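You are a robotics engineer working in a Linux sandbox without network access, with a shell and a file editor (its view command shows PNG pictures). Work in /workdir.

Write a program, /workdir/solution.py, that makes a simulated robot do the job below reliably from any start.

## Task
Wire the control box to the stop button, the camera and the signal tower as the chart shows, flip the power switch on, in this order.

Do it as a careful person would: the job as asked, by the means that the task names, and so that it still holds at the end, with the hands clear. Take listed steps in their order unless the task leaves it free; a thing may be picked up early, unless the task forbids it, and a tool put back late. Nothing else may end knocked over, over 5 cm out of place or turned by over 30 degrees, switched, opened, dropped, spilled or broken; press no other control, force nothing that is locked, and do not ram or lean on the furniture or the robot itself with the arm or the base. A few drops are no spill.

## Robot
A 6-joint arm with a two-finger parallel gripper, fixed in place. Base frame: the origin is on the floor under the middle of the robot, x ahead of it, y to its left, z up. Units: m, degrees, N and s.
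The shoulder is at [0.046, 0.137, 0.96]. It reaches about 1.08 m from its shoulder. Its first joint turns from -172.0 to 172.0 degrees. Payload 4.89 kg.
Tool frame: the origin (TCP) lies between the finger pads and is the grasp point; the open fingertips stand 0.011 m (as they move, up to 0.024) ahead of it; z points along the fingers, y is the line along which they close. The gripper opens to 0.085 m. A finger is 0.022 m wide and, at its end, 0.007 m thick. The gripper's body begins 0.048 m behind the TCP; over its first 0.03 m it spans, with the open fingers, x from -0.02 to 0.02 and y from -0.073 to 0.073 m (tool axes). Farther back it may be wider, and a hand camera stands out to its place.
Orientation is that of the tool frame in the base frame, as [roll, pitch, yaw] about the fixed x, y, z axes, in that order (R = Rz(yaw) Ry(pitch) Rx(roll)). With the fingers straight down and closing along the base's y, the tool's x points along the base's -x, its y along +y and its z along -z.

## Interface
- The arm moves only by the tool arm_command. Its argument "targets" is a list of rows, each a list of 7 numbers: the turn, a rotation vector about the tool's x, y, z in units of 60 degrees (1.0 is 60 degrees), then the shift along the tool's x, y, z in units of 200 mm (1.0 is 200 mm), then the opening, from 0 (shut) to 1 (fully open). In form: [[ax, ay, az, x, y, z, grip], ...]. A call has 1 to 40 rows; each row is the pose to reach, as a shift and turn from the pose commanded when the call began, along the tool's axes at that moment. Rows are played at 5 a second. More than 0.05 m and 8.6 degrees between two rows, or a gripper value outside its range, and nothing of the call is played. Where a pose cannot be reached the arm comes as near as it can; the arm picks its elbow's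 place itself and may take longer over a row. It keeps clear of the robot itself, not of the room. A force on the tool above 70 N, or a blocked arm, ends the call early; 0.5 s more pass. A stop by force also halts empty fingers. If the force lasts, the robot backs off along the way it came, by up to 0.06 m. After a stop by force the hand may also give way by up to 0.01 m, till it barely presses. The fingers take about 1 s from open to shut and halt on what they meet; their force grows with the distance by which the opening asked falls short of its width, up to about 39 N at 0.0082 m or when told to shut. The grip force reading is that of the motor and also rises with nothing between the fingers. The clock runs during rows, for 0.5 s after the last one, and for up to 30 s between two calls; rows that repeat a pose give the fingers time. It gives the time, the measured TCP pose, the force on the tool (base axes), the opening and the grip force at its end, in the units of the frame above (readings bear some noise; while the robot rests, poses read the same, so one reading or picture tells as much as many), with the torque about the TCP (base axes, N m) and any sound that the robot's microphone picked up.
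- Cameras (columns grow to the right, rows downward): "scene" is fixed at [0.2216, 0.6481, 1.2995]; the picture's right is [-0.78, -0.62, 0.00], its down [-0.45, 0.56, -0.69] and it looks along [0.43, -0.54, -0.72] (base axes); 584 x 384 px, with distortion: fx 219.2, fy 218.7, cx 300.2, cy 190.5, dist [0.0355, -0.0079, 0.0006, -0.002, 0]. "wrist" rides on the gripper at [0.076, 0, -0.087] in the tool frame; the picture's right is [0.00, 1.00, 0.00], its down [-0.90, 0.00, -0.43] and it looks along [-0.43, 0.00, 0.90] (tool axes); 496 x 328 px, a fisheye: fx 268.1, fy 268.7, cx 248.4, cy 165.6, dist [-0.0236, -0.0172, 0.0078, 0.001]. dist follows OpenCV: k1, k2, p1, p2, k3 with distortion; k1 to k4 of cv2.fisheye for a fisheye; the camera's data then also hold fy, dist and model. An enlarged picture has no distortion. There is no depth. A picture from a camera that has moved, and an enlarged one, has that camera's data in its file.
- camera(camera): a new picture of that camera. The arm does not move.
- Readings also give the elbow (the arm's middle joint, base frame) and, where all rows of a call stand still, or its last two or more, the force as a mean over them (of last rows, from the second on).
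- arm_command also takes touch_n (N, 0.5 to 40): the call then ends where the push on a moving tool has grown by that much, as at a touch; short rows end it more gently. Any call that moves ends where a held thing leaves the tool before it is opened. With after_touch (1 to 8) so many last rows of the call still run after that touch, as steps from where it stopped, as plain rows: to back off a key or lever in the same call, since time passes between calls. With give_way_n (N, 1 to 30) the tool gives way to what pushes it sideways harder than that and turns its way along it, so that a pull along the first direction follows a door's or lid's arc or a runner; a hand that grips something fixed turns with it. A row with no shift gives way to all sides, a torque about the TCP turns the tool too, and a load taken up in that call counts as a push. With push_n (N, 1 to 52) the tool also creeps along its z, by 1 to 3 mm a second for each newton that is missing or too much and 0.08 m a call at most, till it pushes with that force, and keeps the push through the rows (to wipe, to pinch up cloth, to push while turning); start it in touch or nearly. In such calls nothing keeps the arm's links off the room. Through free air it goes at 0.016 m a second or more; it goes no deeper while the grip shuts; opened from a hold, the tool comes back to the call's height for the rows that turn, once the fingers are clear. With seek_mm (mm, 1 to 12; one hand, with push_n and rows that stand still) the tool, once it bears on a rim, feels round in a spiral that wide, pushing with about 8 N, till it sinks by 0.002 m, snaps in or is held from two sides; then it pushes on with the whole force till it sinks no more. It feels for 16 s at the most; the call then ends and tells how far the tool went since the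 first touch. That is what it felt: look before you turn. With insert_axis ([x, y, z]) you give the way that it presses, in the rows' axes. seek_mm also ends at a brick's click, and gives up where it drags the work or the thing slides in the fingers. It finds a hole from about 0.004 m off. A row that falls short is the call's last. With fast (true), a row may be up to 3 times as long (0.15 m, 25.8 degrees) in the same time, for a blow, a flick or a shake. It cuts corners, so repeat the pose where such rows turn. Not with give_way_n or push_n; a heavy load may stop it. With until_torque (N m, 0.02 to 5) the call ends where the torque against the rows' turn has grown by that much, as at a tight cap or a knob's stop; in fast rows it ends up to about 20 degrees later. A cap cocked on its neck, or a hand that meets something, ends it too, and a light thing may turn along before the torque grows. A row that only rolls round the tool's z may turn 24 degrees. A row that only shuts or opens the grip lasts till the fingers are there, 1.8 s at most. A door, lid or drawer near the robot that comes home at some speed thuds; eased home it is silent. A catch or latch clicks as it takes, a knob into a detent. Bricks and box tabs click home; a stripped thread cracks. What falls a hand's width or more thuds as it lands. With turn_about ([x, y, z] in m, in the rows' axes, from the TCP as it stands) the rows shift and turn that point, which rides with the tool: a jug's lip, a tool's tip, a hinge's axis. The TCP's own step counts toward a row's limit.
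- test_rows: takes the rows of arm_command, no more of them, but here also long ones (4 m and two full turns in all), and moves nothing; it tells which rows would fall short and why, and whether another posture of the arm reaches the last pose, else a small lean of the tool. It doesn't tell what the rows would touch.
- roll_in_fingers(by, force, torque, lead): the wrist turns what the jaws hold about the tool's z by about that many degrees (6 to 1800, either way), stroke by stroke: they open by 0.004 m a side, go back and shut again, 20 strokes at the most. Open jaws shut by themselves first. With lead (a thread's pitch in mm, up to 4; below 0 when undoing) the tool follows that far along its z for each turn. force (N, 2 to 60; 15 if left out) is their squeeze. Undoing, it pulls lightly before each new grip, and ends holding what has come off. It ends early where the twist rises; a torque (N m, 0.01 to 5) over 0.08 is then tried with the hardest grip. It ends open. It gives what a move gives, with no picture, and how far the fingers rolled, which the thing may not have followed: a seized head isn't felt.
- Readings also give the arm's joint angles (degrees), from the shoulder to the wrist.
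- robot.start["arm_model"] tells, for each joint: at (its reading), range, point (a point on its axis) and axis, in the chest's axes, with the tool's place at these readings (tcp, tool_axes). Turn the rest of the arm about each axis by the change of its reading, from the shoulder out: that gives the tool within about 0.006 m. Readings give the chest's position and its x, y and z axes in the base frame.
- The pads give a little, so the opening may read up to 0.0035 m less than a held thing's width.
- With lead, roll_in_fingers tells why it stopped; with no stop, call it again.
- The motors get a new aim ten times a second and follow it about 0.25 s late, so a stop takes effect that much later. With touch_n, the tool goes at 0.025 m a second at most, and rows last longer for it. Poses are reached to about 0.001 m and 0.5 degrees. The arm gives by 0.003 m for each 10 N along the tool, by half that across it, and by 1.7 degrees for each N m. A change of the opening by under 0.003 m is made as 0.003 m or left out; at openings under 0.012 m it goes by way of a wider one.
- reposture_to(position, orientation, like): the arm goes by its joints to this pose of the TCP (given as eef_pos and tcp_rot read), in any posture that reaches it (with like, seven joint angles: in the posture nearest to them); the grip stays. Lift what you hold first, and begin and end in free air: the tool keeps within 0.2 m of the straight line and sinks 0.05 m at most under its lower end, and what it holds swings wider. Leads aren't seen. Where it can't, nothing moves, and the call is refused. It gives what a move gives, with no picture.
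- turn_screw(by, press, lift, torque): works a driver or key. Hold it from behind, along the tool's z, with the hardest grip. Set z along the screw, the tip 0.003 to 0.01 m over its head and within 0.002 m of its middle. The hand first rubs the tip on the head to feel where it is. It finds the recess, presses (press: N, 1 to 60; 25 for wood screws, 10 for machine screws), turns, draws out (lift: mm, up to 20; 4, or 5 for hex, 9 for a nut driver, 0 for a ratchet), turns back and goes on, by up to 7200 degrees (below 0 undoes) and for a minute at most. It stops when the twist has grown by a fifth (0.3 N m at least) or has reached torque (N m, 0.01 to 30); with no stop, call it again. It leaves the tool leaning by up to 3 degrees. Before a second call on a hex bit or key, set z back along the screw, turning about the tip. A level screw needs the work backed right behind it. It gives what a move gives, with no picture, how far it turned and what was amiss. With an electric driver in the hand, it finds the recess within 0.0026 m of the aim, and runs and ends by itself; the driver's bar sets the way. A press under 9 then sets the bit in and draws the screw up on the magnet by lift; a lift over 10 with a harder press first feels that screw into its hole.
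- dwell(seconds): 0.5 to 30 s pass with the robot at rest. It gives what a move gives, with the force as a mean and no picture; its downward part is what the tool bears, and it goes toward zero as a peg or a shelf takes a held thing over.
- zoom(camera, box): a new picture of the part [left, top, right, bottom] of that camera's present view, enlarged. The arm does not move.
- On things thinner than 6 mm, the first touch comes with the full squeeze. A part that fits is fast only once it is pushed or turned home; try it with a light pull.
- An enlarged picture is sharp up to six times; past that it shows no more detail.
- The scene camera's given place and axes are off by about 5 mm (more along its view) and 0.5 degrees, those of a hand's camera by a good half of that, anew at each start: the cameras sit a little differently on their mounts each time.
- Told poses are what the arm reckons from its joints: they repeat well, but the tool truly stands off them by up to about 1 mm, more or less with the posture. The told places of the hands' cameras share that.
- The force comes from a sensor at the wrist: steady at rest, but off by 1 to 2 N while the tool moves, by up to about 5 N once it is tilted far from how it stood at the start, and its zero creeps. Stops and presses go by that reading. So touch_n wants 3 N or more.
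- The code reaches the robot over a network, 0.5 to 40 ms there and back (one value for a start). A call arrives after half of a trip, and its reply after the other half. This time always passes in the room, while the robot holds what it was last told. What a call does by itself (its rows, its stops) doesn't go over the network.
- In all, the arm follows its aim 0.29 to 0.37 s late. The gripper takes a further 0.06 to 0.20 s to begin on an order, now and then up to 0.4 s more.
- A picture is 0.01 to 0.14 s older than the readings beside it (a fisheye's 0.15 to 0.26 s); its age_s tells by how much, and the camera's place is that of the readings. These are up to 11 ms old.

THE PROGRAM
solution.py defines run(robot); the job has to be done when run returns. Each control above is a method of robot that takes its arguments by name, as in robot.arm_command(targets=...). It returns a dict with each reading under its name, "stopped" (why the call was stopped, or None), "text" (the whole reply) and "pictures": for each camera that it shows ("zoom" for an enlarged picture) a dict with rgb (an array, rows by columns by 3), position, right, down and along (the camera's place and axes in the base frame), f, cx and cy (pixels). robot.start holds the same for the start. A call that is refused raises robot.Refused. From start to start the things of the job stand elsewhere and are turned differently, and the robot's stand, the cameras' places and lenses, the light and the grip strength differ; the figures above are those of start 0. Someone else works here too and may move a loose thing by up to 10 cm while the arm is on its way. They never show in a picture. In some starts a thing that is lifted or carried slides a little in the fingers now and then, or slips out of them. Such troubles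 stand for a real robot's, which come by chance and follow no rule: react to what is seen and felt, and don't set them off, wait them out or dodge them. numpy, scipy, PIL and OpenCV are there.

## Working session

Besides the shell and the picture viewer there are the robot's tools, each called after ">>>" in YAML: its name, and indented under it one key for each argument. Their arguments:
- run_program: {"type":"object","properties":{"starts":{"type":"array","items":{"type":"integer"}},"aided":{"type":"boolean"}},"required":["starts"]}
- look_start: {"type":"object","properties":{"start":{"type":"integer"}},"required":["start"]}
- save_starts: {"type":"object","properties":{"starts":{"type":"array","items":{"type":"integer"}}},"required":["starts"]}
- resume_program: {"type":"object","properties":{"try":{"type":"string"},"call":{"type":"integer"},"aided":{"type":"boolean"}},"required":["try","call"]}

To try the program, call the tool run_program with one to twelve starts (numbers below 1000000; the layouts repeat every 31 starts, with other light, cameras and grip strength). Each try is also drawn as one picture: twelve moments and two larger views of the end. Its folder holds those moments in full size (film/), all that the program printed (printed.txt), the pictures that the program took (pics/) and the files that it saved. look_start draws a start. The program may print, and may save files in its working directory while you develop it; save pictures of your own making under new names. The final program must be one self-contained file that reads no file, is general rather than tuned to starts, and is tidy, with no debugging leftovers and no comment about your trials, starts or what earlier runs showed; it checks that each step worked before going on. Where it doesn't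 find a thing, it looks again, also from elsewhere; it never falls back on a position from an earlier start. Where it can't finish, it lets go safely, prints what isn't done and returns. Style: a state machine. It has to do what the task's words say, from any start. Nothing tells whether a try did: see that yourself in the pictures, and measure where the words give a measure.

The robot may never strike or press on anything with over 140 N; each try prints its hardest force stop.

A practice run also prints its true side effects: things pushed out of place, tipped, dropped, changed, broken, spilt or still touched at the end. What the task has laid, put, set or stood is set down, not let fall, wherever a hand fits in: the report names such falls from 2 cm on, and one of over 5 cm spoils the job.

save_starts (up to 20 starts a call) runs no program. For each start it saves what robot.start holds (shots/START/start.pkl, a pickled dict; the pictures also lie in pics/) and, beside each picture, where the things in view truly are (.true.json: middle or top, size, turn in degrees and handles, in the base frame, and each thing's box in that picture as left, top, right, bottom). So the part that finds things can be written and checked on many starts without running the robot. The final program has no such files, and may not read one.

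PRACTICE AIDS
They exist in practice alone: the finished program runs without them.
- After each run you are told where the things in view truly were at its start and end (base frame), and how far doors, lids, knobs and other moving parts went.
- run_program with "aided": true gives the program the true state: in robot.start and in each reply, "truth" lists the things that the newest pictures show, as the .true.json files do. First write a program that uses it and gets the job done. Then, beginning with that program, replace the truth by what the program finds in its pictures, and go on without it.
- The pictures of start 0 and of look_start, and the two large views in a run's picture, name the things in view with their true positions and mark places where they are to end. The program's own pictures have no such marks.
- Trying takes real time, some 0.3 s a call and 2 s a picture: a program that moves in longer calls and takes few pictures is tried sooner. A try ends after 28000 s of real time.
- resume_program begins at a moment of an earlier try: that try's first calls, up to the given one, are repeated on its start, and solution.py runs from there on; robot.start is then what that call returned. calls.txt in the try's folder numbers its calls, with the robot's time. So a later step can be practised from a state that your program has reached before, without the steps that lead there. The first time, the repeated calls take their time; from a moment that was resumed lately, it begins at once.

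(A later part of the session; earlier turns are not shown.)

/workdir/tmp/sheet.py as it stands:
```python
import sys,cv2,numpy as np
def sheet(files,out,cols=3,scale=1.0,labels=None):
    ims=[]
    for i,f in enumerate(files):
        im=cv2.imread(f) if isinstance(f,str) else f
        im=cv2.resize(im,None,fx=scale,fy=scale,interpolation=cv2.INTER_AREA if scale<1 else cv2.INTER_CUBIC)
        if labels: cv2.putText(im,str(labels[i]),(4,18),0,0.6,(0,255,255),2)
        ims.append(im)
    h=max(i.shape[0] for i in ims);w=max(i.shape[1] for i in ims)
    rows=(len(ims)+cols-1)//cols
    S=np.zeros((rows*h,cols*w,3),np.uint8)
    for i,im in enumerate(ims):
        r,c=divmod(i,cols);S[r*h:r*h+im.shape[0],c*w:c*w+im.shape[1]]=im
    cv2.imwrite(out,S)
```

View /workdir/tmp/s0.png

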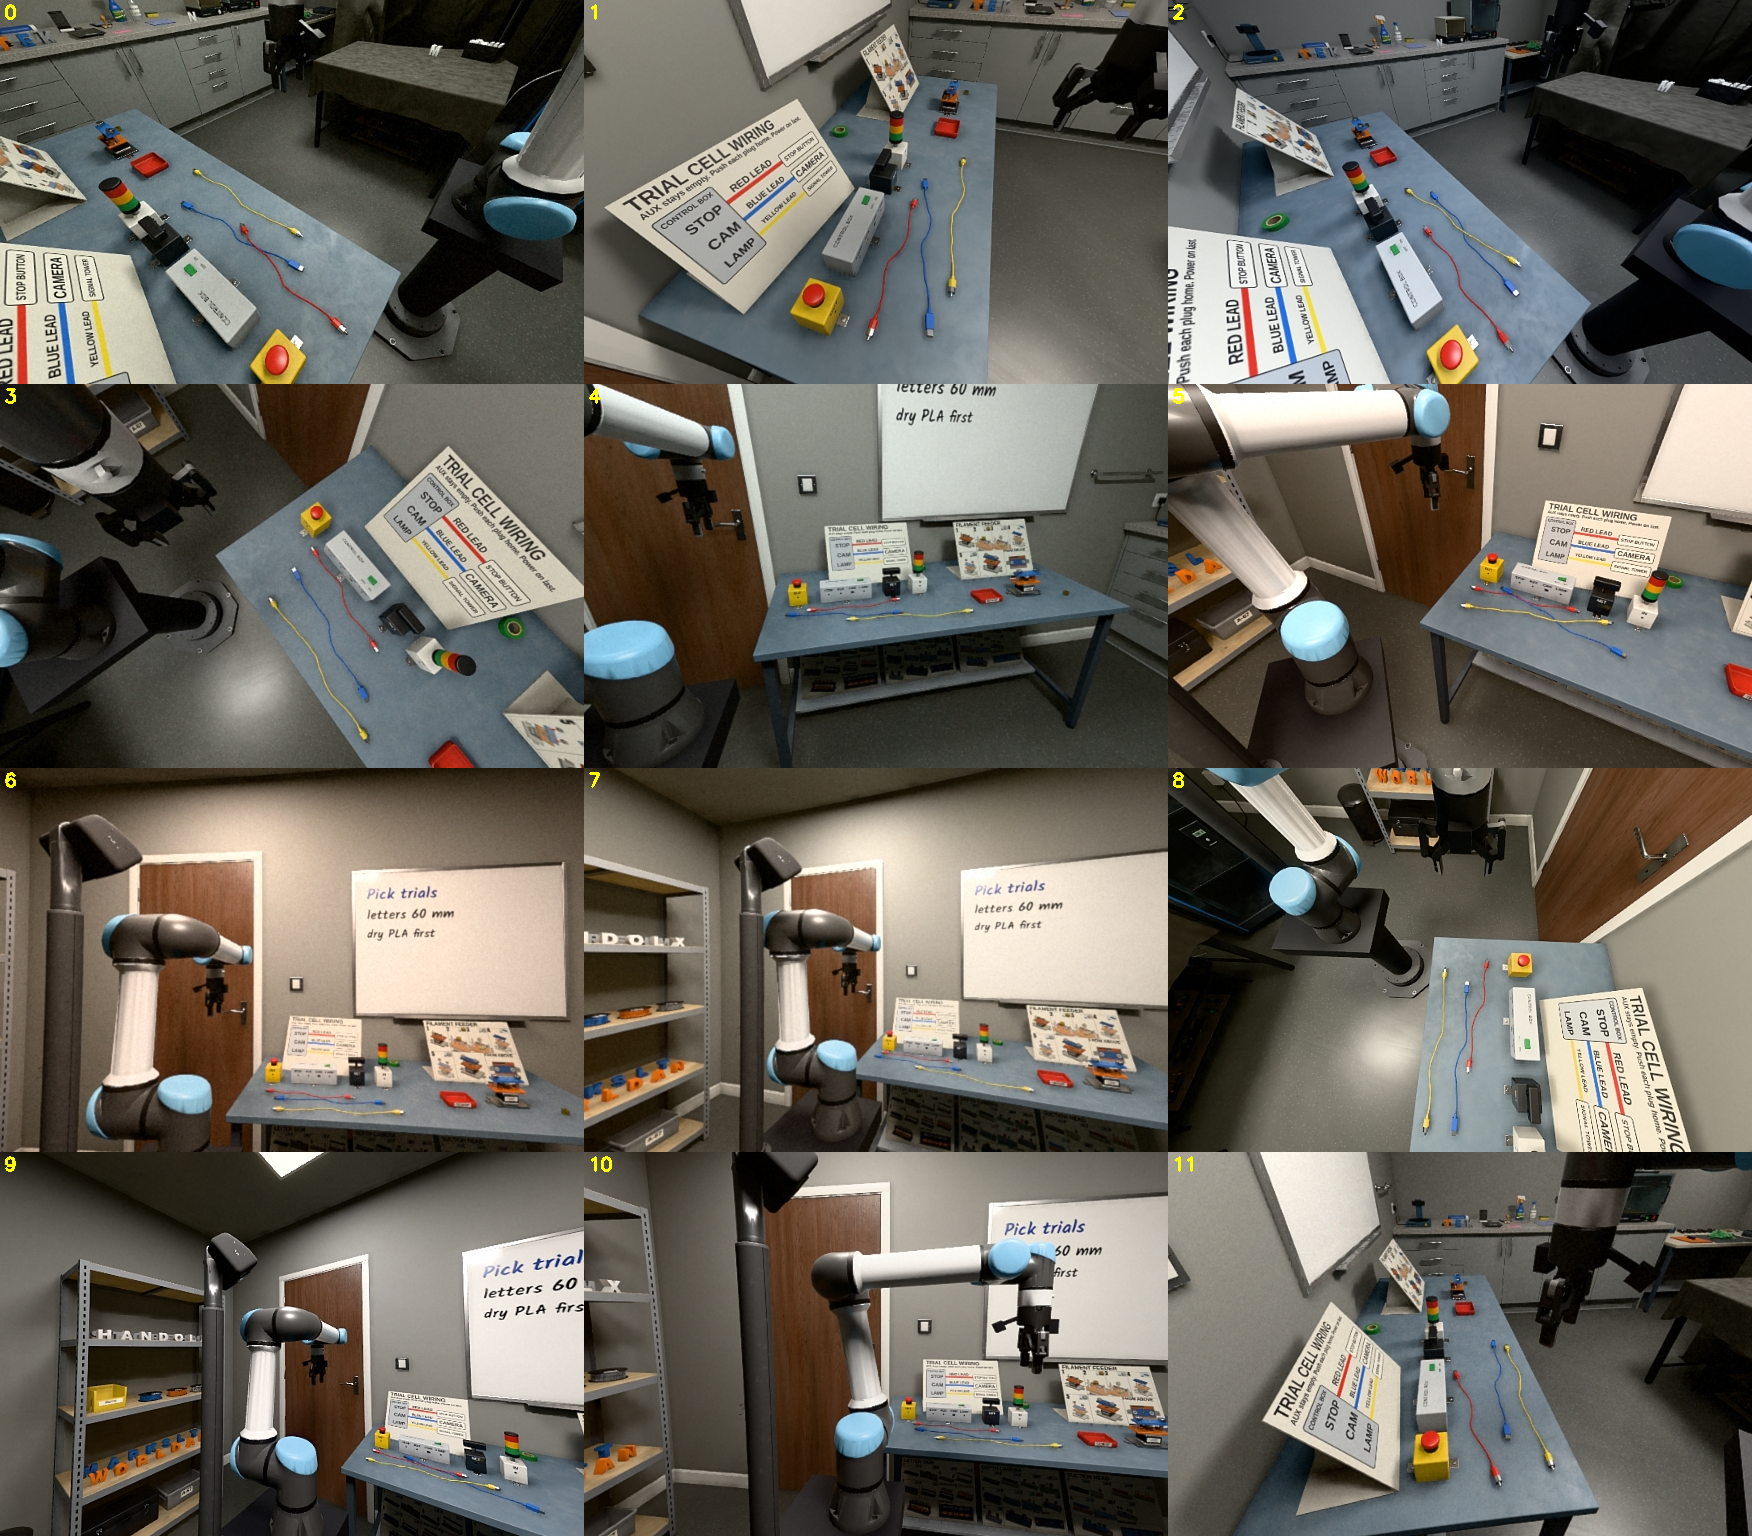

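View /workdir/tmp/s1.png

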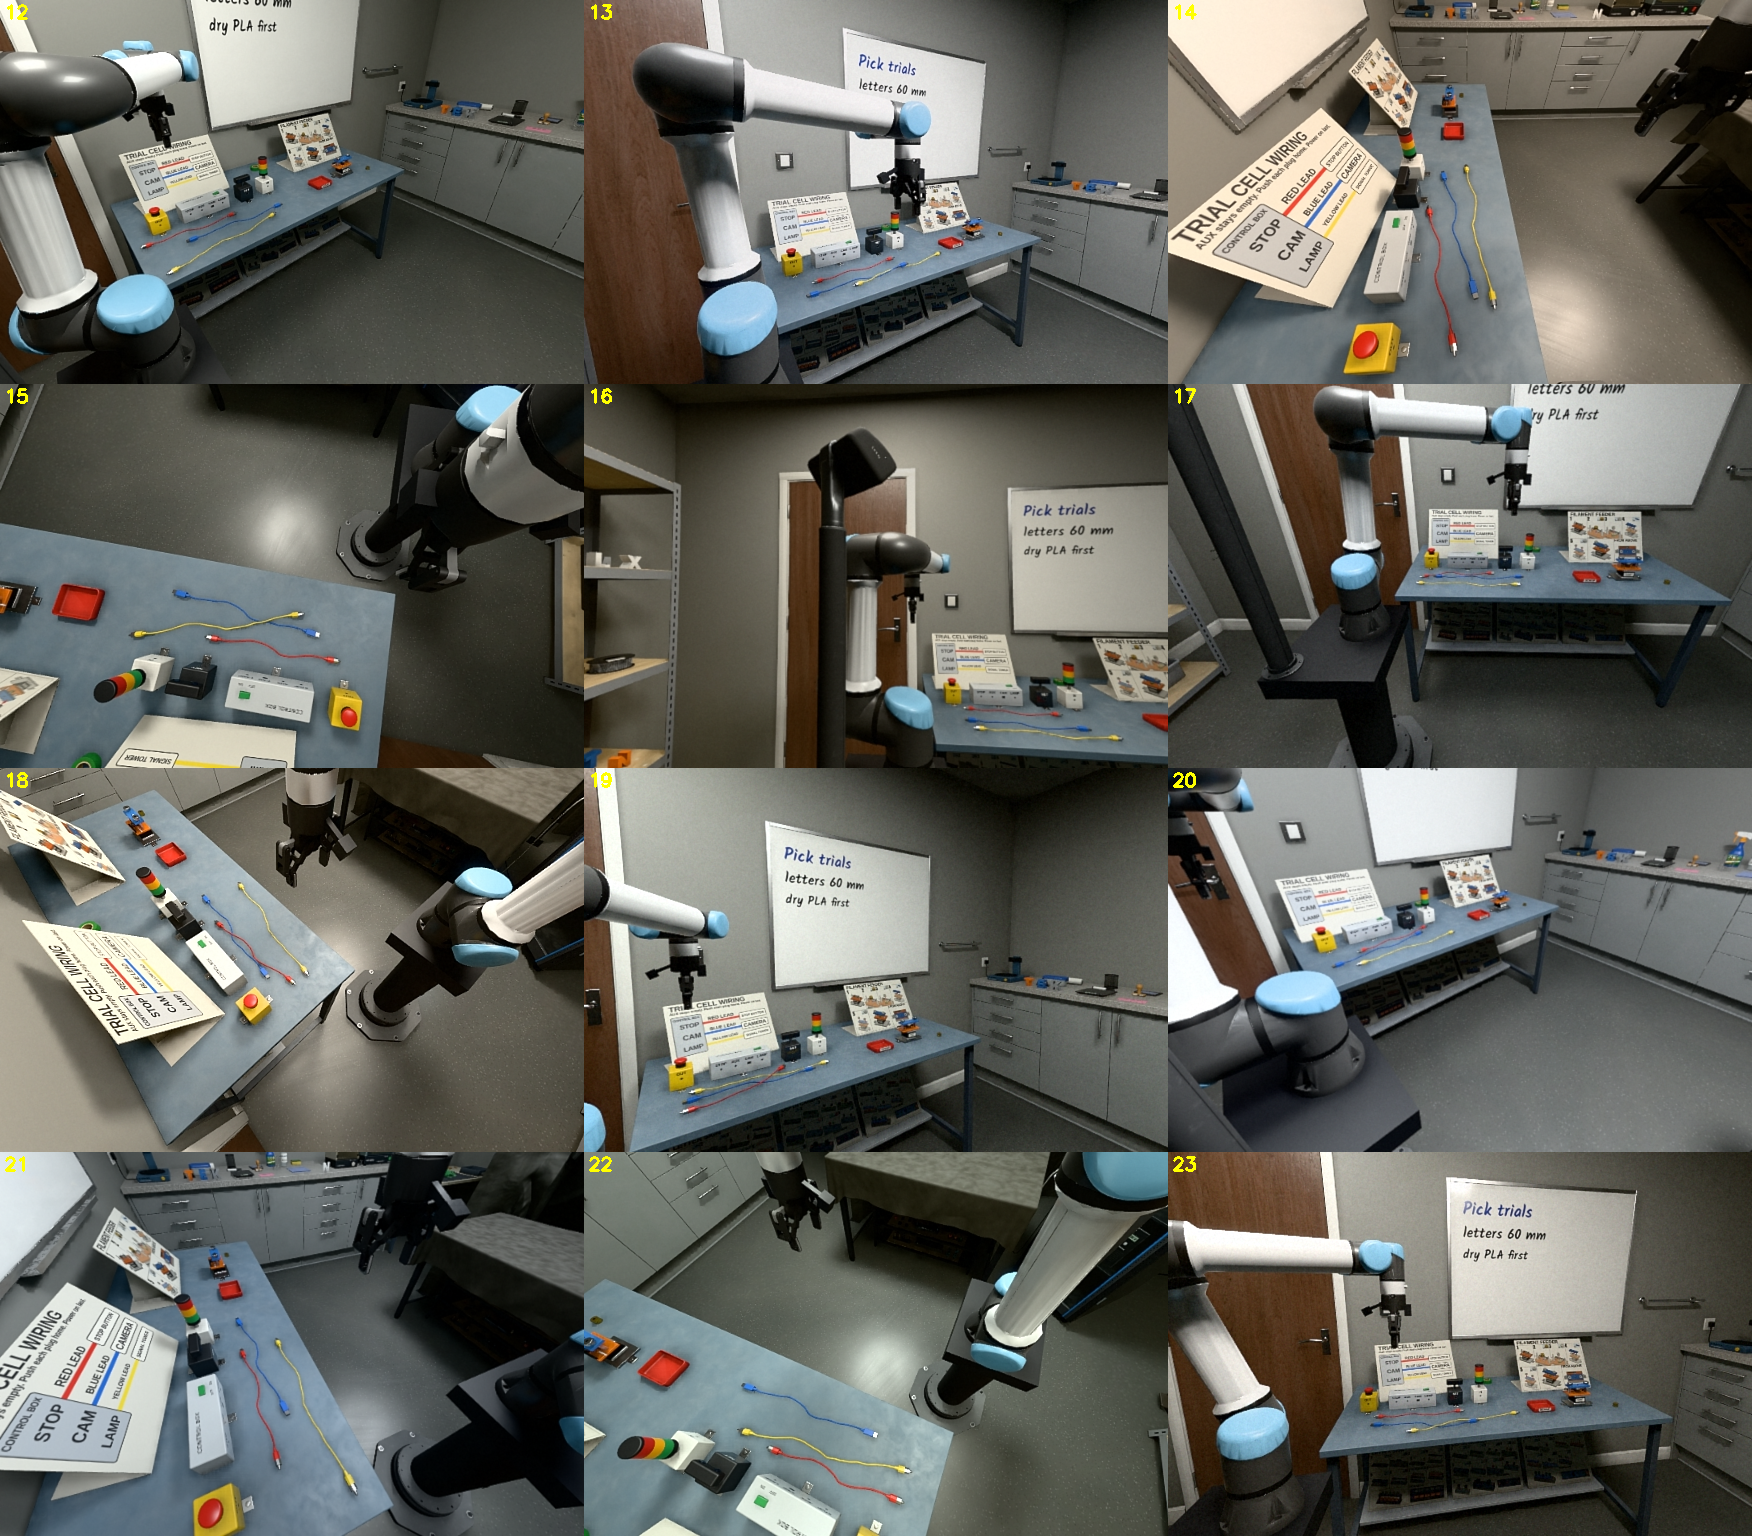

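View /workdir/tmp/s2.png

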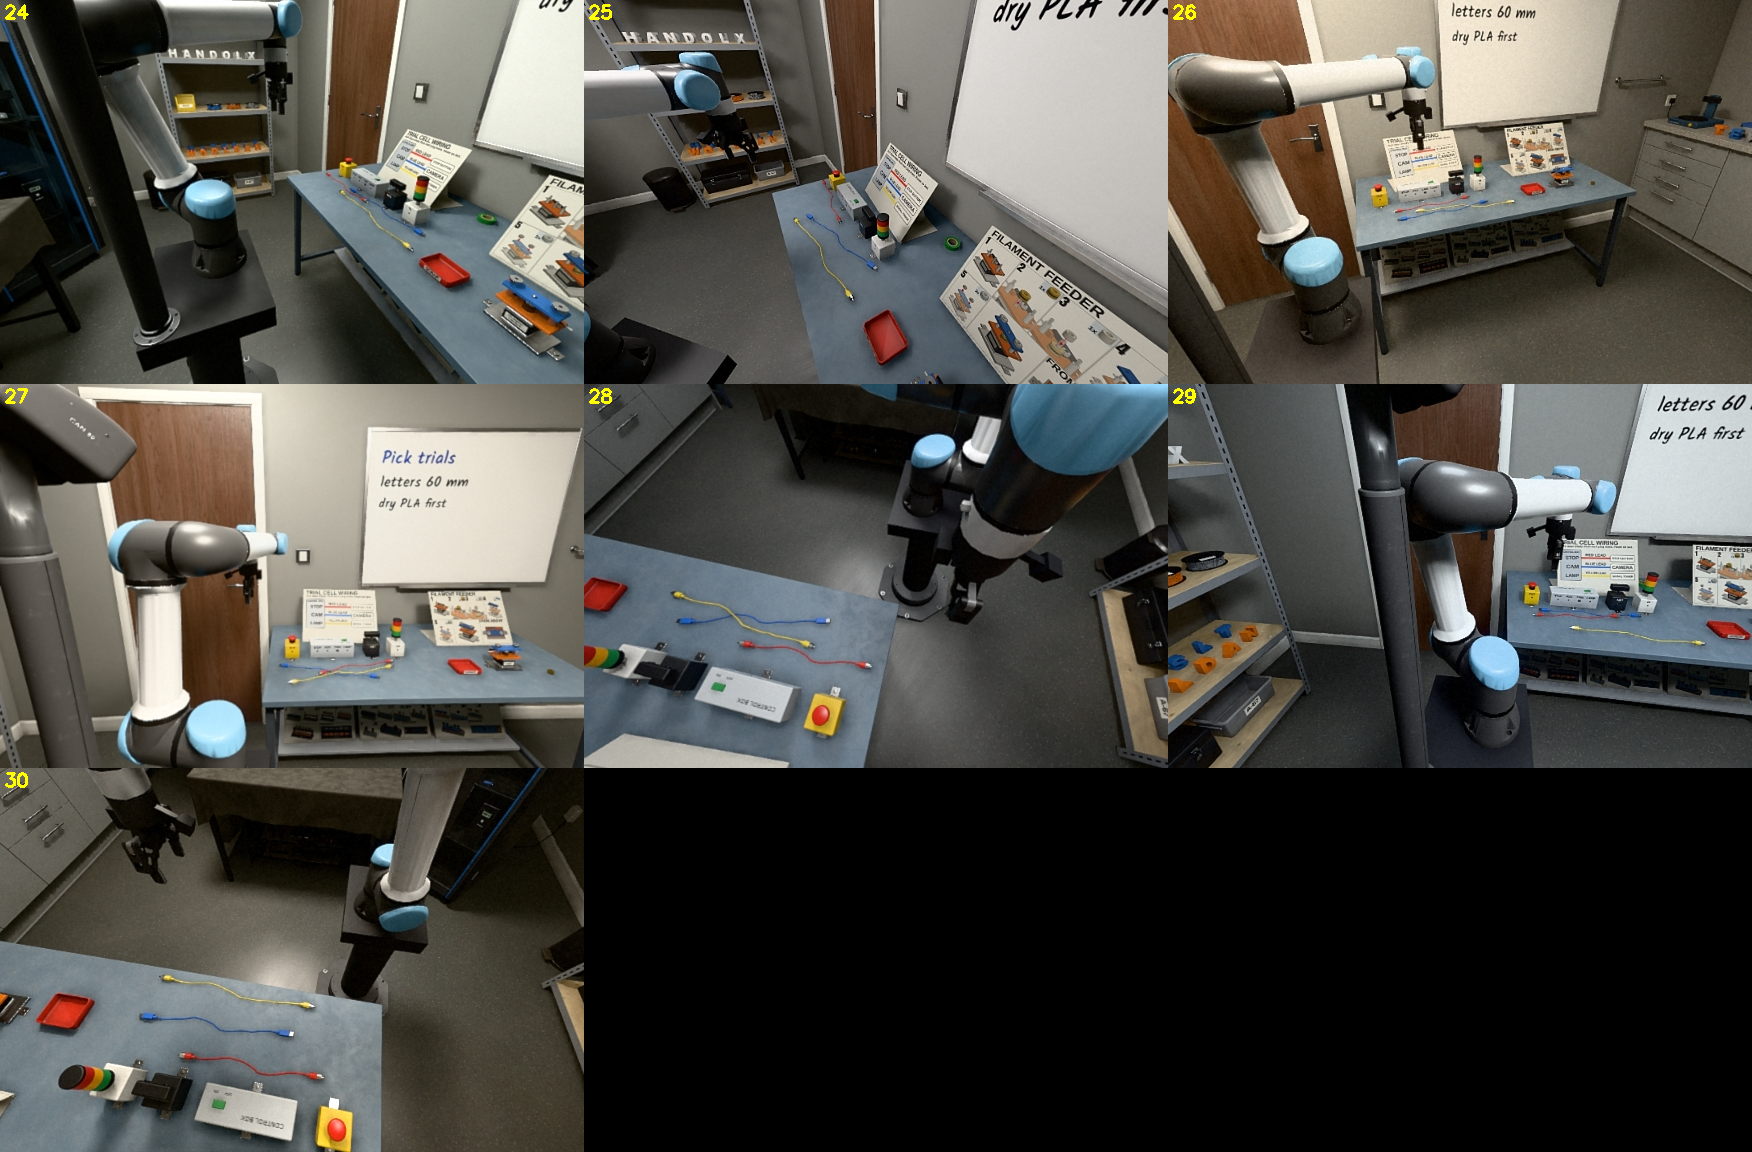

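```bash
cd /workdir; mkdir -p dev; cat > dev/lib0.py <<'E'
import numpy as np, cv2, pickle, time, os
from scipy.spatial.transform import Rotation as Rot

def rpy(r): return Rot.from_euler('xyz', r, degrees=True).as_matrix()
def tool_R(heading, tilt=0.0):
    """heading: direction (deg) of the tool's -x; tilt: fingers lean towards the heading."""
    h=np.radians(heading)
    f=np.array([np.cos(h),np.sin(h),0]); d=np.array([0,0,-1.0])
    t=np.radians(tilt)
    z=d*np.cos(t)+f*np.sin(t); x=-(f*np.cos(t)-d*np.sin(t))
    return np.column_stack([x,np.cross(z,x),z])
class Arm:
    def __init__(s,robot):
        s.robot=robot; s.take(robot.start); s.p=s.mp.copy(); s.R=s.mR.copy(); s.g=1.0; s.n=0
    def take(s,r):
        s.r=r; s.mp=np.array(r['eef_pos']); s.mR=rpy(r['tcp_rot']); return r
    def rows(s,p,R,g,step=0.04,astep=8.0,hold=0):
        dp=s.R.T@(np.array(p)-s.p); rv=Rot.from_matrix(s.R.T@R).as_rotvec(degrees=True)
        n=int(max(1,np.ceil(np.linalg.norm(dp)/step),np.ceil(np.linalg.norm(rv)/astep)))
        rows=[[*(rv*k/n/60),*(dp*k/n/0.2),g] for k in range(1,n+1)]
        return [[float(v) for v in r] for r in rows+[rows[-1]]*hold]
    def move(s,p=None,R=None,g=None,step=0.04,astep=8.0,hold=0,**kw):
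        p=s.p if p is None else np.array(p,float); R=s.R if R is None else R; g=s.g if g is None else g
        r=s.take(s.robot.arm_command(targets=s.rows(p,R,g,step,astep,hold),**kw))
        s.g=g
        if r['stopped']: s.p,s.R=s.mp.copy(),s.mR.copy(); print('STOP',r['stopped'])
        else: s.p,s.R=p.copy(),R.copy()
        return r
    def save(s,name,pic):
        pickle.dump({'pic':pic,'tcp':s.mp,'R':s.mR,'truth':s.r.get('truth')},open(f'{name}.pkl','wb'))
        cv2.imwrite(f'{name}.png',pic['rgb'][...,::-1])
def truth_frame(robot):
    tr=robot.start['truth']
    if isinstance(tr,dict): tr=tr.get('things',tr)
    sw=[t for t in tr if t['name']=='power switch'][0]
    y=np.array(sw['axis']);y/=np.linalg.norm(y);x=np.cross(y,[0,0,1])
    o=np.array([*sw['pivot'][:2],0.74])
    return o,np.column_stack([x,y,[0,0,1]]),np.degrees(np.arctan2(y[1],y[0]))
E
cat > dev/ex1.py <<'E'
def run(robot):
    print(os.getcwd(), type(robot.start['truth']), str(robot.start['truth'])[:300])
    a=Arm(robot); o,T,h=truth_frame(robot)
    W=lambda *v:o+T@np.array(v)
    t=time.time()
    r=a.move(W(0,-0.1,0.35),tool_R(h)); print(r['text'],list(r.keys()),list(r['pictures'].keys()),time.time()-t)
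    a.save('top',robot.camera(camera='wrist')['pictures']['wrist'])
    for i,x in enumerate([-0.25,-0.06,0.12,0.23]):
        r=a.move(W(x,-0.13,0.09),tool_R(h,30)); print(r['text'])
        r=robot.camera(camera='wrist'); a.save(f'v{i}',r['pictures']['wrist'])
        r=robot.zoom(camera='wrist',box=[124,82,372,246]); a.save(f'z{i}',r['pictures']['zoom'])
        print({k:(v if k!='rgb' else v.shape) for k,v in r['pictures']['zoom'].items()}, r['text'])
E
cat dev/lib0.py dev/ex1.py > solution.py
```

```text
(no output)
```

>>> run_program:
  starts: [0]
  aided: true

```text
start 0: the program ran to its end; ended at 10 s after 14 calls; force stops 0; side effects: none; picture: runs/004_start0/film.png
truly, at the start (base frame, m): red lead middle [0.404, 0.494, 0.744]; red plug middle [0.227, 0.502, 0.747], turned 86.0 degrees; red plug middle [0.579, 0.462, 0.748], turned -108.0 degrees; blue lead middle [0.591, 0.485, 0.743]; blue plug middle [0.388, 0.455, 0.746], turned 98.0 degrees; blue plug middle [0.793, 0.512, 0.746], turned -82.0 degrees; yellow lead middle [0.68, 0.389, 0.743]; yellow plug middle [0.448, 0.375, 0.747], turned 93.0 degrees; yellow plug middle [0.913, 0.397, 0.747], turned -87.0 degrees; power switch middle [0.545, 0.632, 0.816], turned to -10.0 degrees (shut -10.0, open 10.0)
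truly, at the end (base frame, m): red lead middle [0.404, 0.494, 0.744]; red plug middle [0.227, 0.502, 0.747], turned 86.0 degrees; red plug middle [0.579, 0.462, 0.748], turned -108.0 degrees; blue lead middle [0.591, 0.485, 0.743]; blue plug middle [0.388, 0.455, 0.746], turned 98.0 degrees; blue plug middle [0.793, 0.512, 0.746], turned -82.0 degrees; yellow lead middle [0.68, 0.389, 0.743]; yellow plug middle [0.448, 0.375, 0.747], turned 93.0 degrees; yellow plug middle [0.913, 0.397, 0.747], turned -87.0 degrees; power switch middle [0.545, 0.632, 0.816], turned to -10.0 degrees (shut -10.0, open 10.0); scrap tray middle [1.08, 0.485, 0.752], turned 0.0 degrees; wiring chart middle [0.569, 0.838, 0.873], turned -11.0 degrees; insulating tape middle [0.92, 0.895, 0.749], turned 180.0 degrees
truly, parts that move: power switch turns from -10 (shut) to 10 (open) degrees: -10 at the start, -10 to -10 on the way, -10 at the end
79]), 'right': array([-1.0e+00,  6.0e-04, -1.3e-03]), 'down': array([-8.000e-04,  5.649e-01,  8.251e-01]), 'along': array([ 0.0012,  0.8251, -0.5649]), 'f': 474.1, 'cx': 248.7, 'cy': 251.2, 'age_s': 0.225, 'rgb': (496, 496, 3)} 1.77 times; it has an f, cx and cy of its own
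clock: 7.5
eef_pos: [0.485, 0.5019, 0.8306]
tcp_rot: [179.9, 30.2, -90.0]
wrist_force: [-0.1, 1.2, -1.2]
torque: [-0.06, 0.03, 0.02]
gripper_width: 0.085
grip_force: 0.1
joint angles: [28.2, 31.0, 0.0, 111.4, 157.6, 63.6, -58.2]
elbow: [0.2499, 0.11, 1.3241]
joints allow a turn about the tool's z of: [230.0, -110.0]
chest position: [0.0001, -0.0001, 0.9598]
chest axes: [[1.0, -0.0001, 0.0], [0.0001, 1.0, 0.0], [0.0, 0.0, 1.0]]
{'position': array([0.4858, 0.3925, 0.8681]), 'right': array([-1.0e+00, -1.2e-03,  9.0e-04]), 'down': array([1.000e-04, 5.653e-01, 8.250e-01]), 'along': array([-0.0016,  0.825 , -0.5653]), 'f': 474.1, 'cx': 248.7, 'cy': 251.2, 'age_s': 0.226, 'rgb': (496, 496, 3)} 1.77 times; it has an f, cx and cy of its own
clock: 9.2
eef_pos: [0.6646, 0.5022, 0.8298]
tcp_rot: [179.8, 30.1, -90.1]
wrist_force: [0.4, 1.3, -1.2]
torque: [-0.11, 0.09, 0.05]
gripper_width: 0.085
grip_force: 0.1
joint angles: [21.4, 44.5, 0.0, 84.1, 140.3, 62.1, -65.7]
elbow: [0.3351, 0.1151, 1.263]
joints allow a turn about the tool's z of: [240.0, -110.0]
chest position: [0.0001, -0.0001, 0.9598]
chest axes: [[1.0, -0.0001, -0.0001], [0.0001, 1.0, 0.0], [0.0001, 0.0, 1.0]]
{'position': array([0.6655, 0.3926, 0.8674]), 'right': array([-1.    , -0.0011,  0.0019]), 'down': array([0.001 , 0.5658, 0.8246]), 'along': array([-0.002 ,  0.8246, -0.5658]), 'f': 474.1, 'cx': 248.7, 'cy': 251.2, 'age_s': 0.204, 'rgb': (496, 496, 3)} 1.77 times; it has an f, cx and cy of its own
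clock: 10.4
eef_pos: [0.7748, 0.5025, 0.8292]
tcp_rot: [179.8, 30.1, -90.0]
wrist_force: [0.4, 0.6, -1.7]
torque: [0.03, 0.09, 0.04]
gripper_width: 0.085
grip_force: 0.0
joint angles: [18.5, 55.8, 0.0, 61.1, 127.2, 61.5, -68.9]
elbow: [0.3909, 0.1179, 1.1989]
joints allow a turn about the tool's z of: [240.0, -100.0]
chest position: [0.0001, -0.0001, 0.9598]
chest axes: [[1.0, -0.0001, -0.0001], [0.0001, 1.0, 0.0], [0.0001, 0.0, 1.0]]
{'position': array([0.7754, 0.3928, 0.8671]), 'right': array([-1.    , -0.0013,  0.0016]), 'down': array([6.000e-04, 5.655e-01, 8.247e-01]), 'along': array([-0.0021,  0.8247, -0.5655]), 'f': 474.1, 'cx': 248.7, 'cy': 251.2, 'age_s': 0.207, 'rgb': (496, 496, 3)} 1.77 times; it has an f, cx and cy of its own
```

```bash
cd /workdir; ls runs/004_start0 runs/004_start0/*/; head -c 2500 runs/004_start0/printed.txt; cat runs/004_start0/calls.txt | cut -c1-200; cd runs/004_start0; python3 -c "
import sys,cv2;sys.path.insert(0,'/workdir/tmp')
from sheet import sheet
import glob
fs=sorted(glob.glob('**/z?.png',recursive=True))+sorted(glob.glob('**/v?.png',recursive=True))+glob.glob('**/top.png',recursive=True)
sheet([cv2.imread(f)[::-1,::-1].copy() for f in fs],'/workdir/tmp/a.png',4)
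"
```

```text
runs/004_start0:
calls.txt
film
film.png
pics
printed.txt
solution.py
top.pkl
top.png
v0.pkl
v0.png
v1.pkl
v1.png
v2.pkl
v2.png
v3.pkl
v3.png
z0.pkl
z0.png
z1.pkl
z1.png
z2.pkl
z2.png
z3.pkl
z3.png

runs/004_start0/film/:
00_0s.png
01_0s.png
02_0s.png
03_6s.png
04_6s.png
05_6s.png
06_6s.png
07_6s.png
08_6s.png
09_10s.png
10_10s.png
11_10s.png

runs/004_start0/pics/:
000_scene.json
000_scene.png
000_wrist.json
000_wrist.png
002_wrist.json
002_wrist.png
005_wrist.json
005_wrist.png
006_zoom.json
006_zoom.png
008_wrist.json
008_wrist.png
009_zoom.json
009_zoom.png
011_wrist.json
011_wrist.png
012_zoom.json
012_zoom.png
014_wrist.json
014_wrist.png
015_zoom.json
015_zoom.png
/workdir/runs/004_start0 <class 'list'> [{'name': 'red lead', 'centre': [0.404, 0.494, 0.744], 'corners': [[0.558, 0.469, 0.749], [0.558, 0.469, 0.749], [0.249, 0.5, 0.747], [0.249, 0.5, 0.747]], 'top_z': 0.749}, {'name': 'red plug', 'centre': [0.227, 0.502, 0.747], 'size': [0.016, 0.016, 0.05], 'yaw': 86.0, 'tilt': 90, 'foot_top_z': [0.7
clock: 3.0
eef_pos: [0.5441, 0.5326, 1.0905]
tcp_rot: [-180.0, -0.2, -90.2]
wrist_force: [0.3, 0.1, 0.0]
torque: [0.01, 0.06, -0.01]
gripper_width: 0.085
grip_force: 0.0
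joint angles: [37.1, 30.5, 0.0, 58.5, 88.9, 90.2, -52.7]
elbow: [0.228, 0.1361, 1.3259]
joints allow a turn about the tool's z of: [220.0, -120.0]
chest position: [0.0, -0.0001, 0.9598]
chest axes: [[1.0, 0.0001, 0.0], [-0.0001, 1.0, 0.0], [0.0, 0.0, 1.0]] ['stopped', 'text', 'clock', 'eef_pos', 'tcp_rot', 'wrist_force', 'torque', 'gripper_width', 'grip_force', 'joint angles', 'elbow', "joints allow a turn about the tool's z of", 'chest position', 'chest axes', 'truth', 'pictures'] [] 1.577021598815918
clock: 5.8
eef_pos: [0.2947, 0.5021, 0.8304]
tcp_rot: [-179.9, 30.2, -90.0]
wrist_force: [0.1, 0.6, -1.2]
torque: [0.03, 0.04, 0.04]
gripper_width: 0.085
grip_force: 0.0
joint angles: [40.9, 21.8, 0.0, 131.7, 174.4, 67.7, -44.9]
elbow: [0.1749, 0.1092, 1.355]
joints allow a turn about the tool's z of: [220.0, -130.0]
chest position: [0.0, -0.0001, 0.9598]
chest axes: [[1.0, 0.0, 0.0], [0.0, 1.0, 0.0], [0.0, 0.0, 1.0]]
{'position': array([0.2951, 0.3926, 0.8679]), 'right': array([-1.0e+00,  6.0e-04, -1.3e-03]), 'down': array([-8.000e-04,  5.649e-01,  8.251e-01]), 'along': array([ 0.0012,  0.8251, -0.5649]), 'f': 474.1, 'cx': 248.7, 'cy': 251.2, 'age_s': 0.225, 'rgb': (496, 496, 3)} 1.77 times; it has an f, cx and cy of its own
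clock: 7.5
eef_pos: [0.485, 0.5019, 0.8306]
tcp_rot: [179.9, 30.2, -90.0]
wrist_force: [-0.1, 1.2, -1.2]
torque: [-0.06, 0.03, 0.02]
gripper_width: 0.085
grip_force: 0.1
joint angles: [28.2, 31.0, 0.0, 111.4, 157.6, 63.6, -58.2]
elbow: [0.2499, 0.11, 1.3241]
joints allow a turn about the tool's z of: [230.0, -110.0]
chest position: [0.0001, -0.0001, 0.9598]
chest axes: [[1.0, -0.0001, 0.0], [0.0001, 1.0, 0.0], [0.0, 0.0, 1.0]]
{'position': array([0.4858, 0.3925, 0.8681]), 'right': array([-1.0e+00, -1.2e-03,  9.0e-04]), 'down': array([1.000e-04, 5.653e-01, 8.250e-01]), 'along': array([-0.0016,  0.825 , -0.5653]), 'f': 474.1, 'cx': 248.7, 'cy': 251.2, 'age_s': 0.226, 'rgb': (496, 496, 3)} 1.77 times; it has an f, cx and cy of its own
clo1 3.0 s arm_command
2 3.0 s camera
3 5.8 s arm_command
4 5.8 s camera
5 5.9 s zoom
6 7.5 s arm_command
7 7.5 s camera
8 7.5 s zoom
9 9.2 s arm_command
10 9.2 s camera
11 9.2 s zoom
12 10.4 s arm_command
13 10.4 s camera
14 10.4 s zoom
```

View /workdir/tmp/a.png

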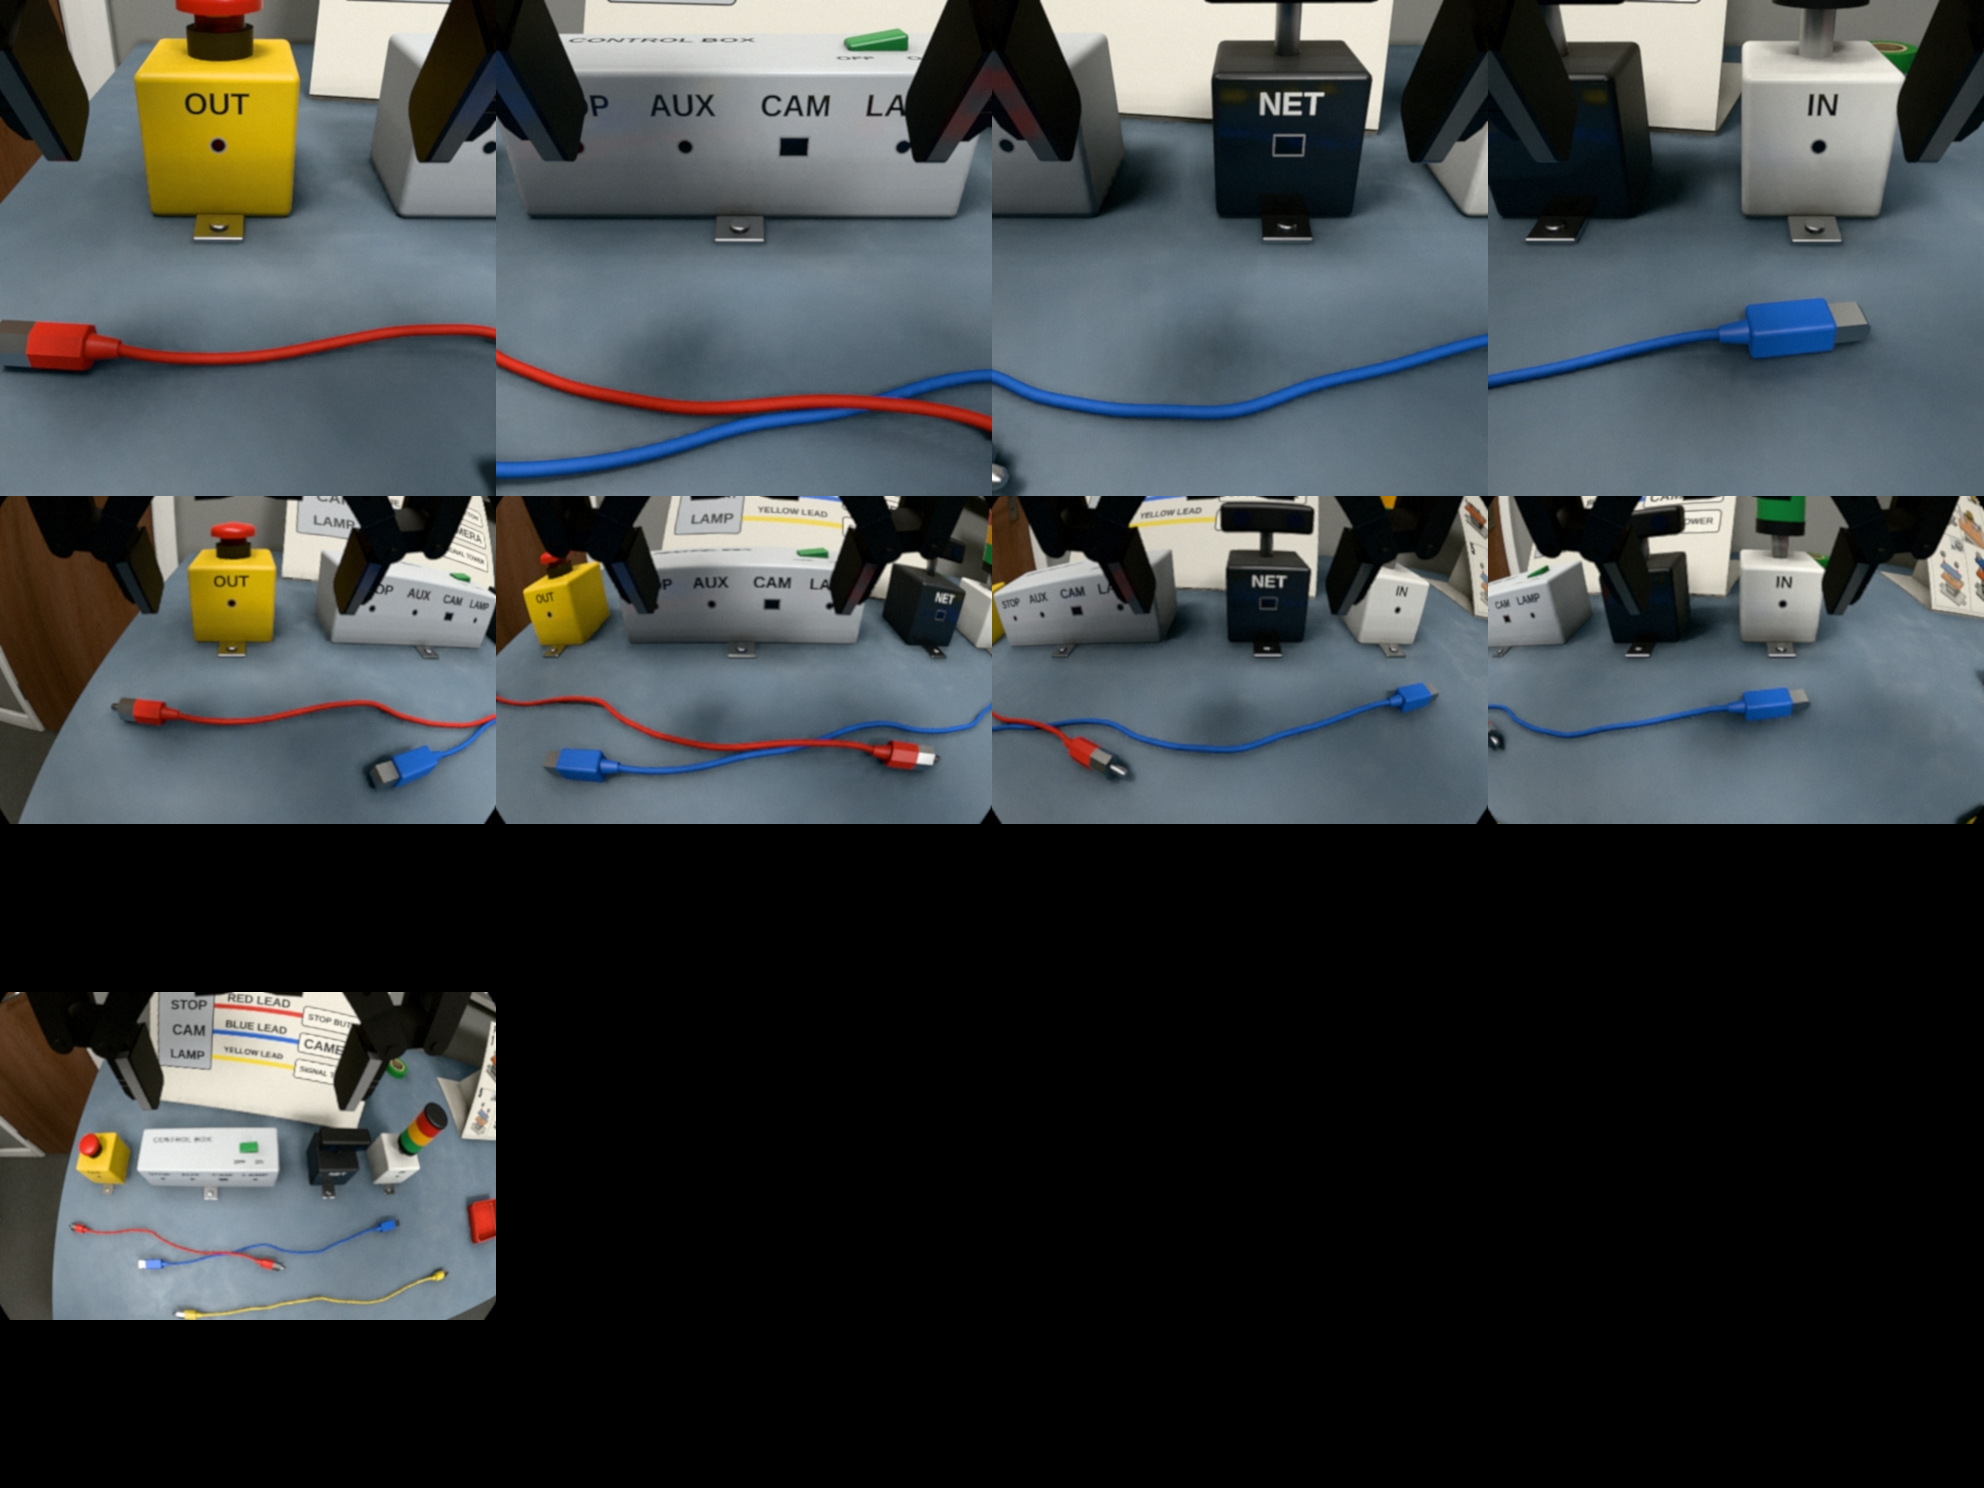

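```bash
cd /workdir; cat >> dev/lib0.py <<'E'
def project(pic,P):
    P=np.atleast_2d(P)-pic['position']
    x,y,z=P@pic['right'],P@pic['down'],P@pic['along']
    f=pic['f'];fy=pic.get('fy',f);m=pic.get('model')
    if m=='fisheye':
        r=np.hypot(x,y);th=np.arctan2(r,z);k=pic['dist']
        s=th*(1+k[0]*th**2+k[1]*th**4+k[2]*th**6+k[3]*th**8)/np.maximum(r,1e-12);u,v=x*s,y*s
    else:
        u,v=x/z,y/z
        if m=='radial':
            k1,k2,p1,p2,k3=pic['dist'];r2=u*u+v*v;s=1+k1*r2+k2*r2**2+k3*r2**3
            u,v=u*s+2*p1*u*v+p2*(r2+2*u*u),v*s+p1*(r2+2*v*v)+2*p2*u*v
    return np.column_stack([u*f+pic['cx'],v*fy+pic['cy']])
def rays(pic,uv):
    uv=np.atleast_2d(uv).astype(float);f=pic['f'];fy=pic.get('fy',f);m=pic.get('model')
    K=np.array([[f,0,pic['cx']],[0,fy,pic['cy']],[0,0,1]])
    if m=='fisheye': n=cv2.fisheye.undistortPoints(uv[None],K,np.array(pic['dist']))[0]
    elif m=='radial': n=cv2.undistortPoints(uv[None],K,np.array(pic['dist']))[:,0]
    else: n=(uv-[pic['cx'],pic['cy']])/f
    d=n[:,:1]*pic['right']+n[:,1:]*pic['down']+pic['along']
    return d/np.linalg.norm(d,axis=1,keepdims=True)
def rectify(pic,o,ex,ey,xr,yr,res):
    xs=np.arange(xr[0],xr[1],res);ys=np.arange(yr[1],yr[0],-res)
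    X,Y=np.meshgrid(xs,ys);P=o+X[...,None]*ex+Y[...,None]*ey
    uv=project(pic,P.reshape(-1,3)).reshape(*X.shape,2).astype(np.float32)
    return cv2.remap(pic['rgb'],uv[...,0],uv[...,1],cv2.INTER_CUBIC)
E
cat > dev/ex2.py <<'E'
def run(robot):
    a=Arm(robot); o,T,h=truth_frame(robot)
    W=lambda *v:o+T@np.array(v)
    def zoom(name,P,half):
        w=robot.camera(camera='wrist')['pictures']['wrist']
        u,v=project(w,P)[0]
        z=robot.zoom(camera='wrist',box=[u-half,v-half,u+half,v+half])['pictures']['zoom']; a.save(name,z)
        print(name,u,v,{k:(v if k!='rgb' else v.shape) for k,v in z.items()})
    tr=robot.start['truth']
    a.move(W(0,-0.15,0.25),tool_R(h))
    for nm in('red plug','blue plug','yellow plug'):
        t=[t for t in tr if t['name']==nm][0]; c=np.array(t['centre']); yaw=t['yaw']+90
        R=tool_R(h,-25.6); cam=R@np.array([0.076,0,-0.087])
        a.move(c+[0,0,0.16]-cam,R,hold=1); zoom(nm[0]+'top',c,60)
        R=tool_R(h,35); cam=R@np.array([0.076,0,-0.087]); al=R@np.array([-0.43,0,0.9])
        a.move(c-al*0.2-cam,R,hold=1); zoom(nm[0]+'side',c,50)
        a.move(a.p+[0,0,0.1])
    for i,x in enumerate([-0.237,-0.08,0.0,0.1,0.215]):
        for j,(dh,tl) in enumerate([(0,45),(25,20),(-25,20)]):
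            R=tool_R(h+dh,tl); cam=R@np.array([0.076,0,-0.087]); al=R@np.array([-0.43,0,0.9]); c=W(x,-0.04,0.04)
            a.move(c-al*0.2-cam,R,hold=1); zoom(f's{i}{j}',c,70)
E
cat dev/lib0.py dev/ex2.py > solution.py
```

```text
(no output)
```

>>> run_program:
  starts: [0]
  aided: true

```text
start 0: the program ran to its end; ended at 55 s after 67 calls; force stops 0; side effects: none; picture: runs/005_start0/film.png
truly, at the start (base frame, m): red lead middle [0.404, 0.494, 0.744]; red plug middle [0.227, 0.502, 0.747], turned 86.0 degrees; red plug middle [0.579, 0.462, 0.748], turned -108.0 degrees; blue lead middle [0.591, 0.485, 0.743]; blue plug middle [0.388, 0.455, 0.746], turned 98.0 degrees; blue plug middle [0.793, 0.512, 0.746], turned -82.0 degrees; yellow lead middle [0.68, 0.389, 0.743]; yellow plug middle [0.448, 0.375, 0.747], turned 93.0 degrees; yellow plug middle [0.913, 0.397, 0.747], turned -87.0 degrees; power switch middle [0.545, 0.632, 0.816], turned to -10.0 degrees (shut -10.0, open 10.0)
truly, at the end (base frame, m): red lead middle [0.404, 0.494, 0.744]; red plug middle [0.227, 0.502, 0.747], turned 86.0 degrees; red plug middle [0.579, 0.462, 0.748], turned -108.0 degrees; blue lead middle [0.591, 0.485, 0.743]; blue plug middle [0.388, 0.455, 0.746], turned 98.0 degrees; blue plug middle [0.793, 0.512, 0.746], turned -82.0 degrees; yellow lead middle [0.68, 0.389, 0.743]; yellow plug middle [0.448, 0.375, 0.747], turned 93.0 degrees; yellow plug middle [0.913, 0.397, 0.747], turned -87.0 degrees; power switch middle [0.545, 0.632, 0.816], turned to -10.0 degrees (shut -10.0, open 10.0); wiring chart middle [0.569, 0.838, 0.873], turned -11.0 degrees; scrap tray middle [1.08, 0.485, 0.752], turned 0.0 degrees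; insulating tape middle [0.92, 0.895, 0.749], turned 180.0 degrees
truly, parts that move: power switch turns from -10 (shut) to 10 (open) degrees: -10 at the start, -10 to -10 on the way, -10 at the end
rray([-0.0013,  0.9421, -0.3354]), 'f': 902.4, 'cx': 247.1, 'cy': 249.1, 'age_s': 0.228, 'rgb': (496, 496, 3)}
s21 248.20343174767703 164.90040324660015 {'position': array([0.6061, 0.4635, 0.9204]), 'right': array([-0.9044, -0.4268,  0.004 ]), 'down': array([-0.2964,  0.6347,  0.7136]), 'along': array([-0.3072,  0.6442, -0.7005]), 'f': 902.4, 'cx': 248.5, 'cy': 250.5, 'age_s': 0.229, 'rgb': (496, 496, 3)}
s22 247.56901159772633 164.79349139953825 {'position': array([0.4849, 0.4632, 0.9205]), 'right': array([-0.907 ,  0.4211,  0.0026]), 'down': array([0.2968, 0.6349, 0.7133]), 'along': array([ 0.2988,  0.6477, -0.7008]), 'f': 902.4, 'cx': 250.7, 'cy': 250.7, 'age_s': 0.205, 'rgb': (496, 496, 3)}
s30 248.32305984735802 164.24318901248105 {'position': array([0.6453, 0.4041, 0.8472]), 'right': array([-1.0e+00, -9.0e-04,  2.8e-03]), 'down': array([0.0024, 0.332 , 0.9433]), 'along': array([-0.0018,  0.9433, -0.332 ]), 'f': 901.5, 'cx': 248.3, 'cy': 253.0, 'age_s': 0.229, 'rgb': (496, 496, 3)}
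s31 248.39877730832984 165.2883103635526 {'position': array([0.7058, 0.4637, 0.9202]), 'right': array([-9.040e-01, -4.277e-01,  5.000e-04]), 'down': array([-0.2998,  0.6346,  0.7124]), 'along': array([-0.3049,  0.6438, -0.7018]), 'f': 903.2, 'cx': 247.8, 'cy': 248.9, 'age_s': 0.206, 'rgb': (496, 496, 3)}
s32 248.1033377497902 164.83268069888277 {'position': array([0.585 , 0.463 , 0.9211]), 'right': array([-9.073e-01,  4.204e-01,  2.000e-04]), 'down': array([0.2953, 0.637 , 0.712 ]), 'along': array([ 0.2993,  0.646 , -0.7022]), 'f': 902.4, 'cx': 248.9, 'cy': 250.7, 'age_s': 0.206, 'rgb': (496, 496, 3)}
s40 247.36209495907457 164.97096733938648 {'position': array([0.76  , 0.4051, 0.8461]), 'right': array([-1.e+00, -4.e-03,  3.e-04]), 'down': array([-0.0011,  0.3312,  0.9435]), 'along': array([-0.0039,  0.9435, -0.3312]), 'f': 902.4, 'cx': 251.6, 'cy': 249.8, 'age_s': 0.231, 'rgb': (496, 496, 3)}
s41 248.692445948934 164.82302306403645 {'position': array([0.8202, 0.4634, 0.9207]), 'right': array([-0.9068, -0.4217,  0.001 ]), 'down': array([-0.2953,  0.6367,  0.7124]), 'along': array([-0.301 ,  0.6456, -0.7018]), 'f': 902.4, 'cx': 246.6, 'cy': 250.7, 'age_s': 0.212, 'rgb': (496, 496, 3)}
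s42 247.64735937519728 164.91063660454847 {'position': array([0.7004, 0.4627, 0.9208]), 'right': array([-0.9081,  0.4187,  0.0041]), 'down': array([0.2964, 0.6356, 0.7128]), 'along': array([ 0.2958,  0.6486, -0.7013]), 'f': 902.4, 'cx': 250.7, 'cy': 250.3, 'age_s': 0.235, 'rgb': (496, 496, 3)}
```

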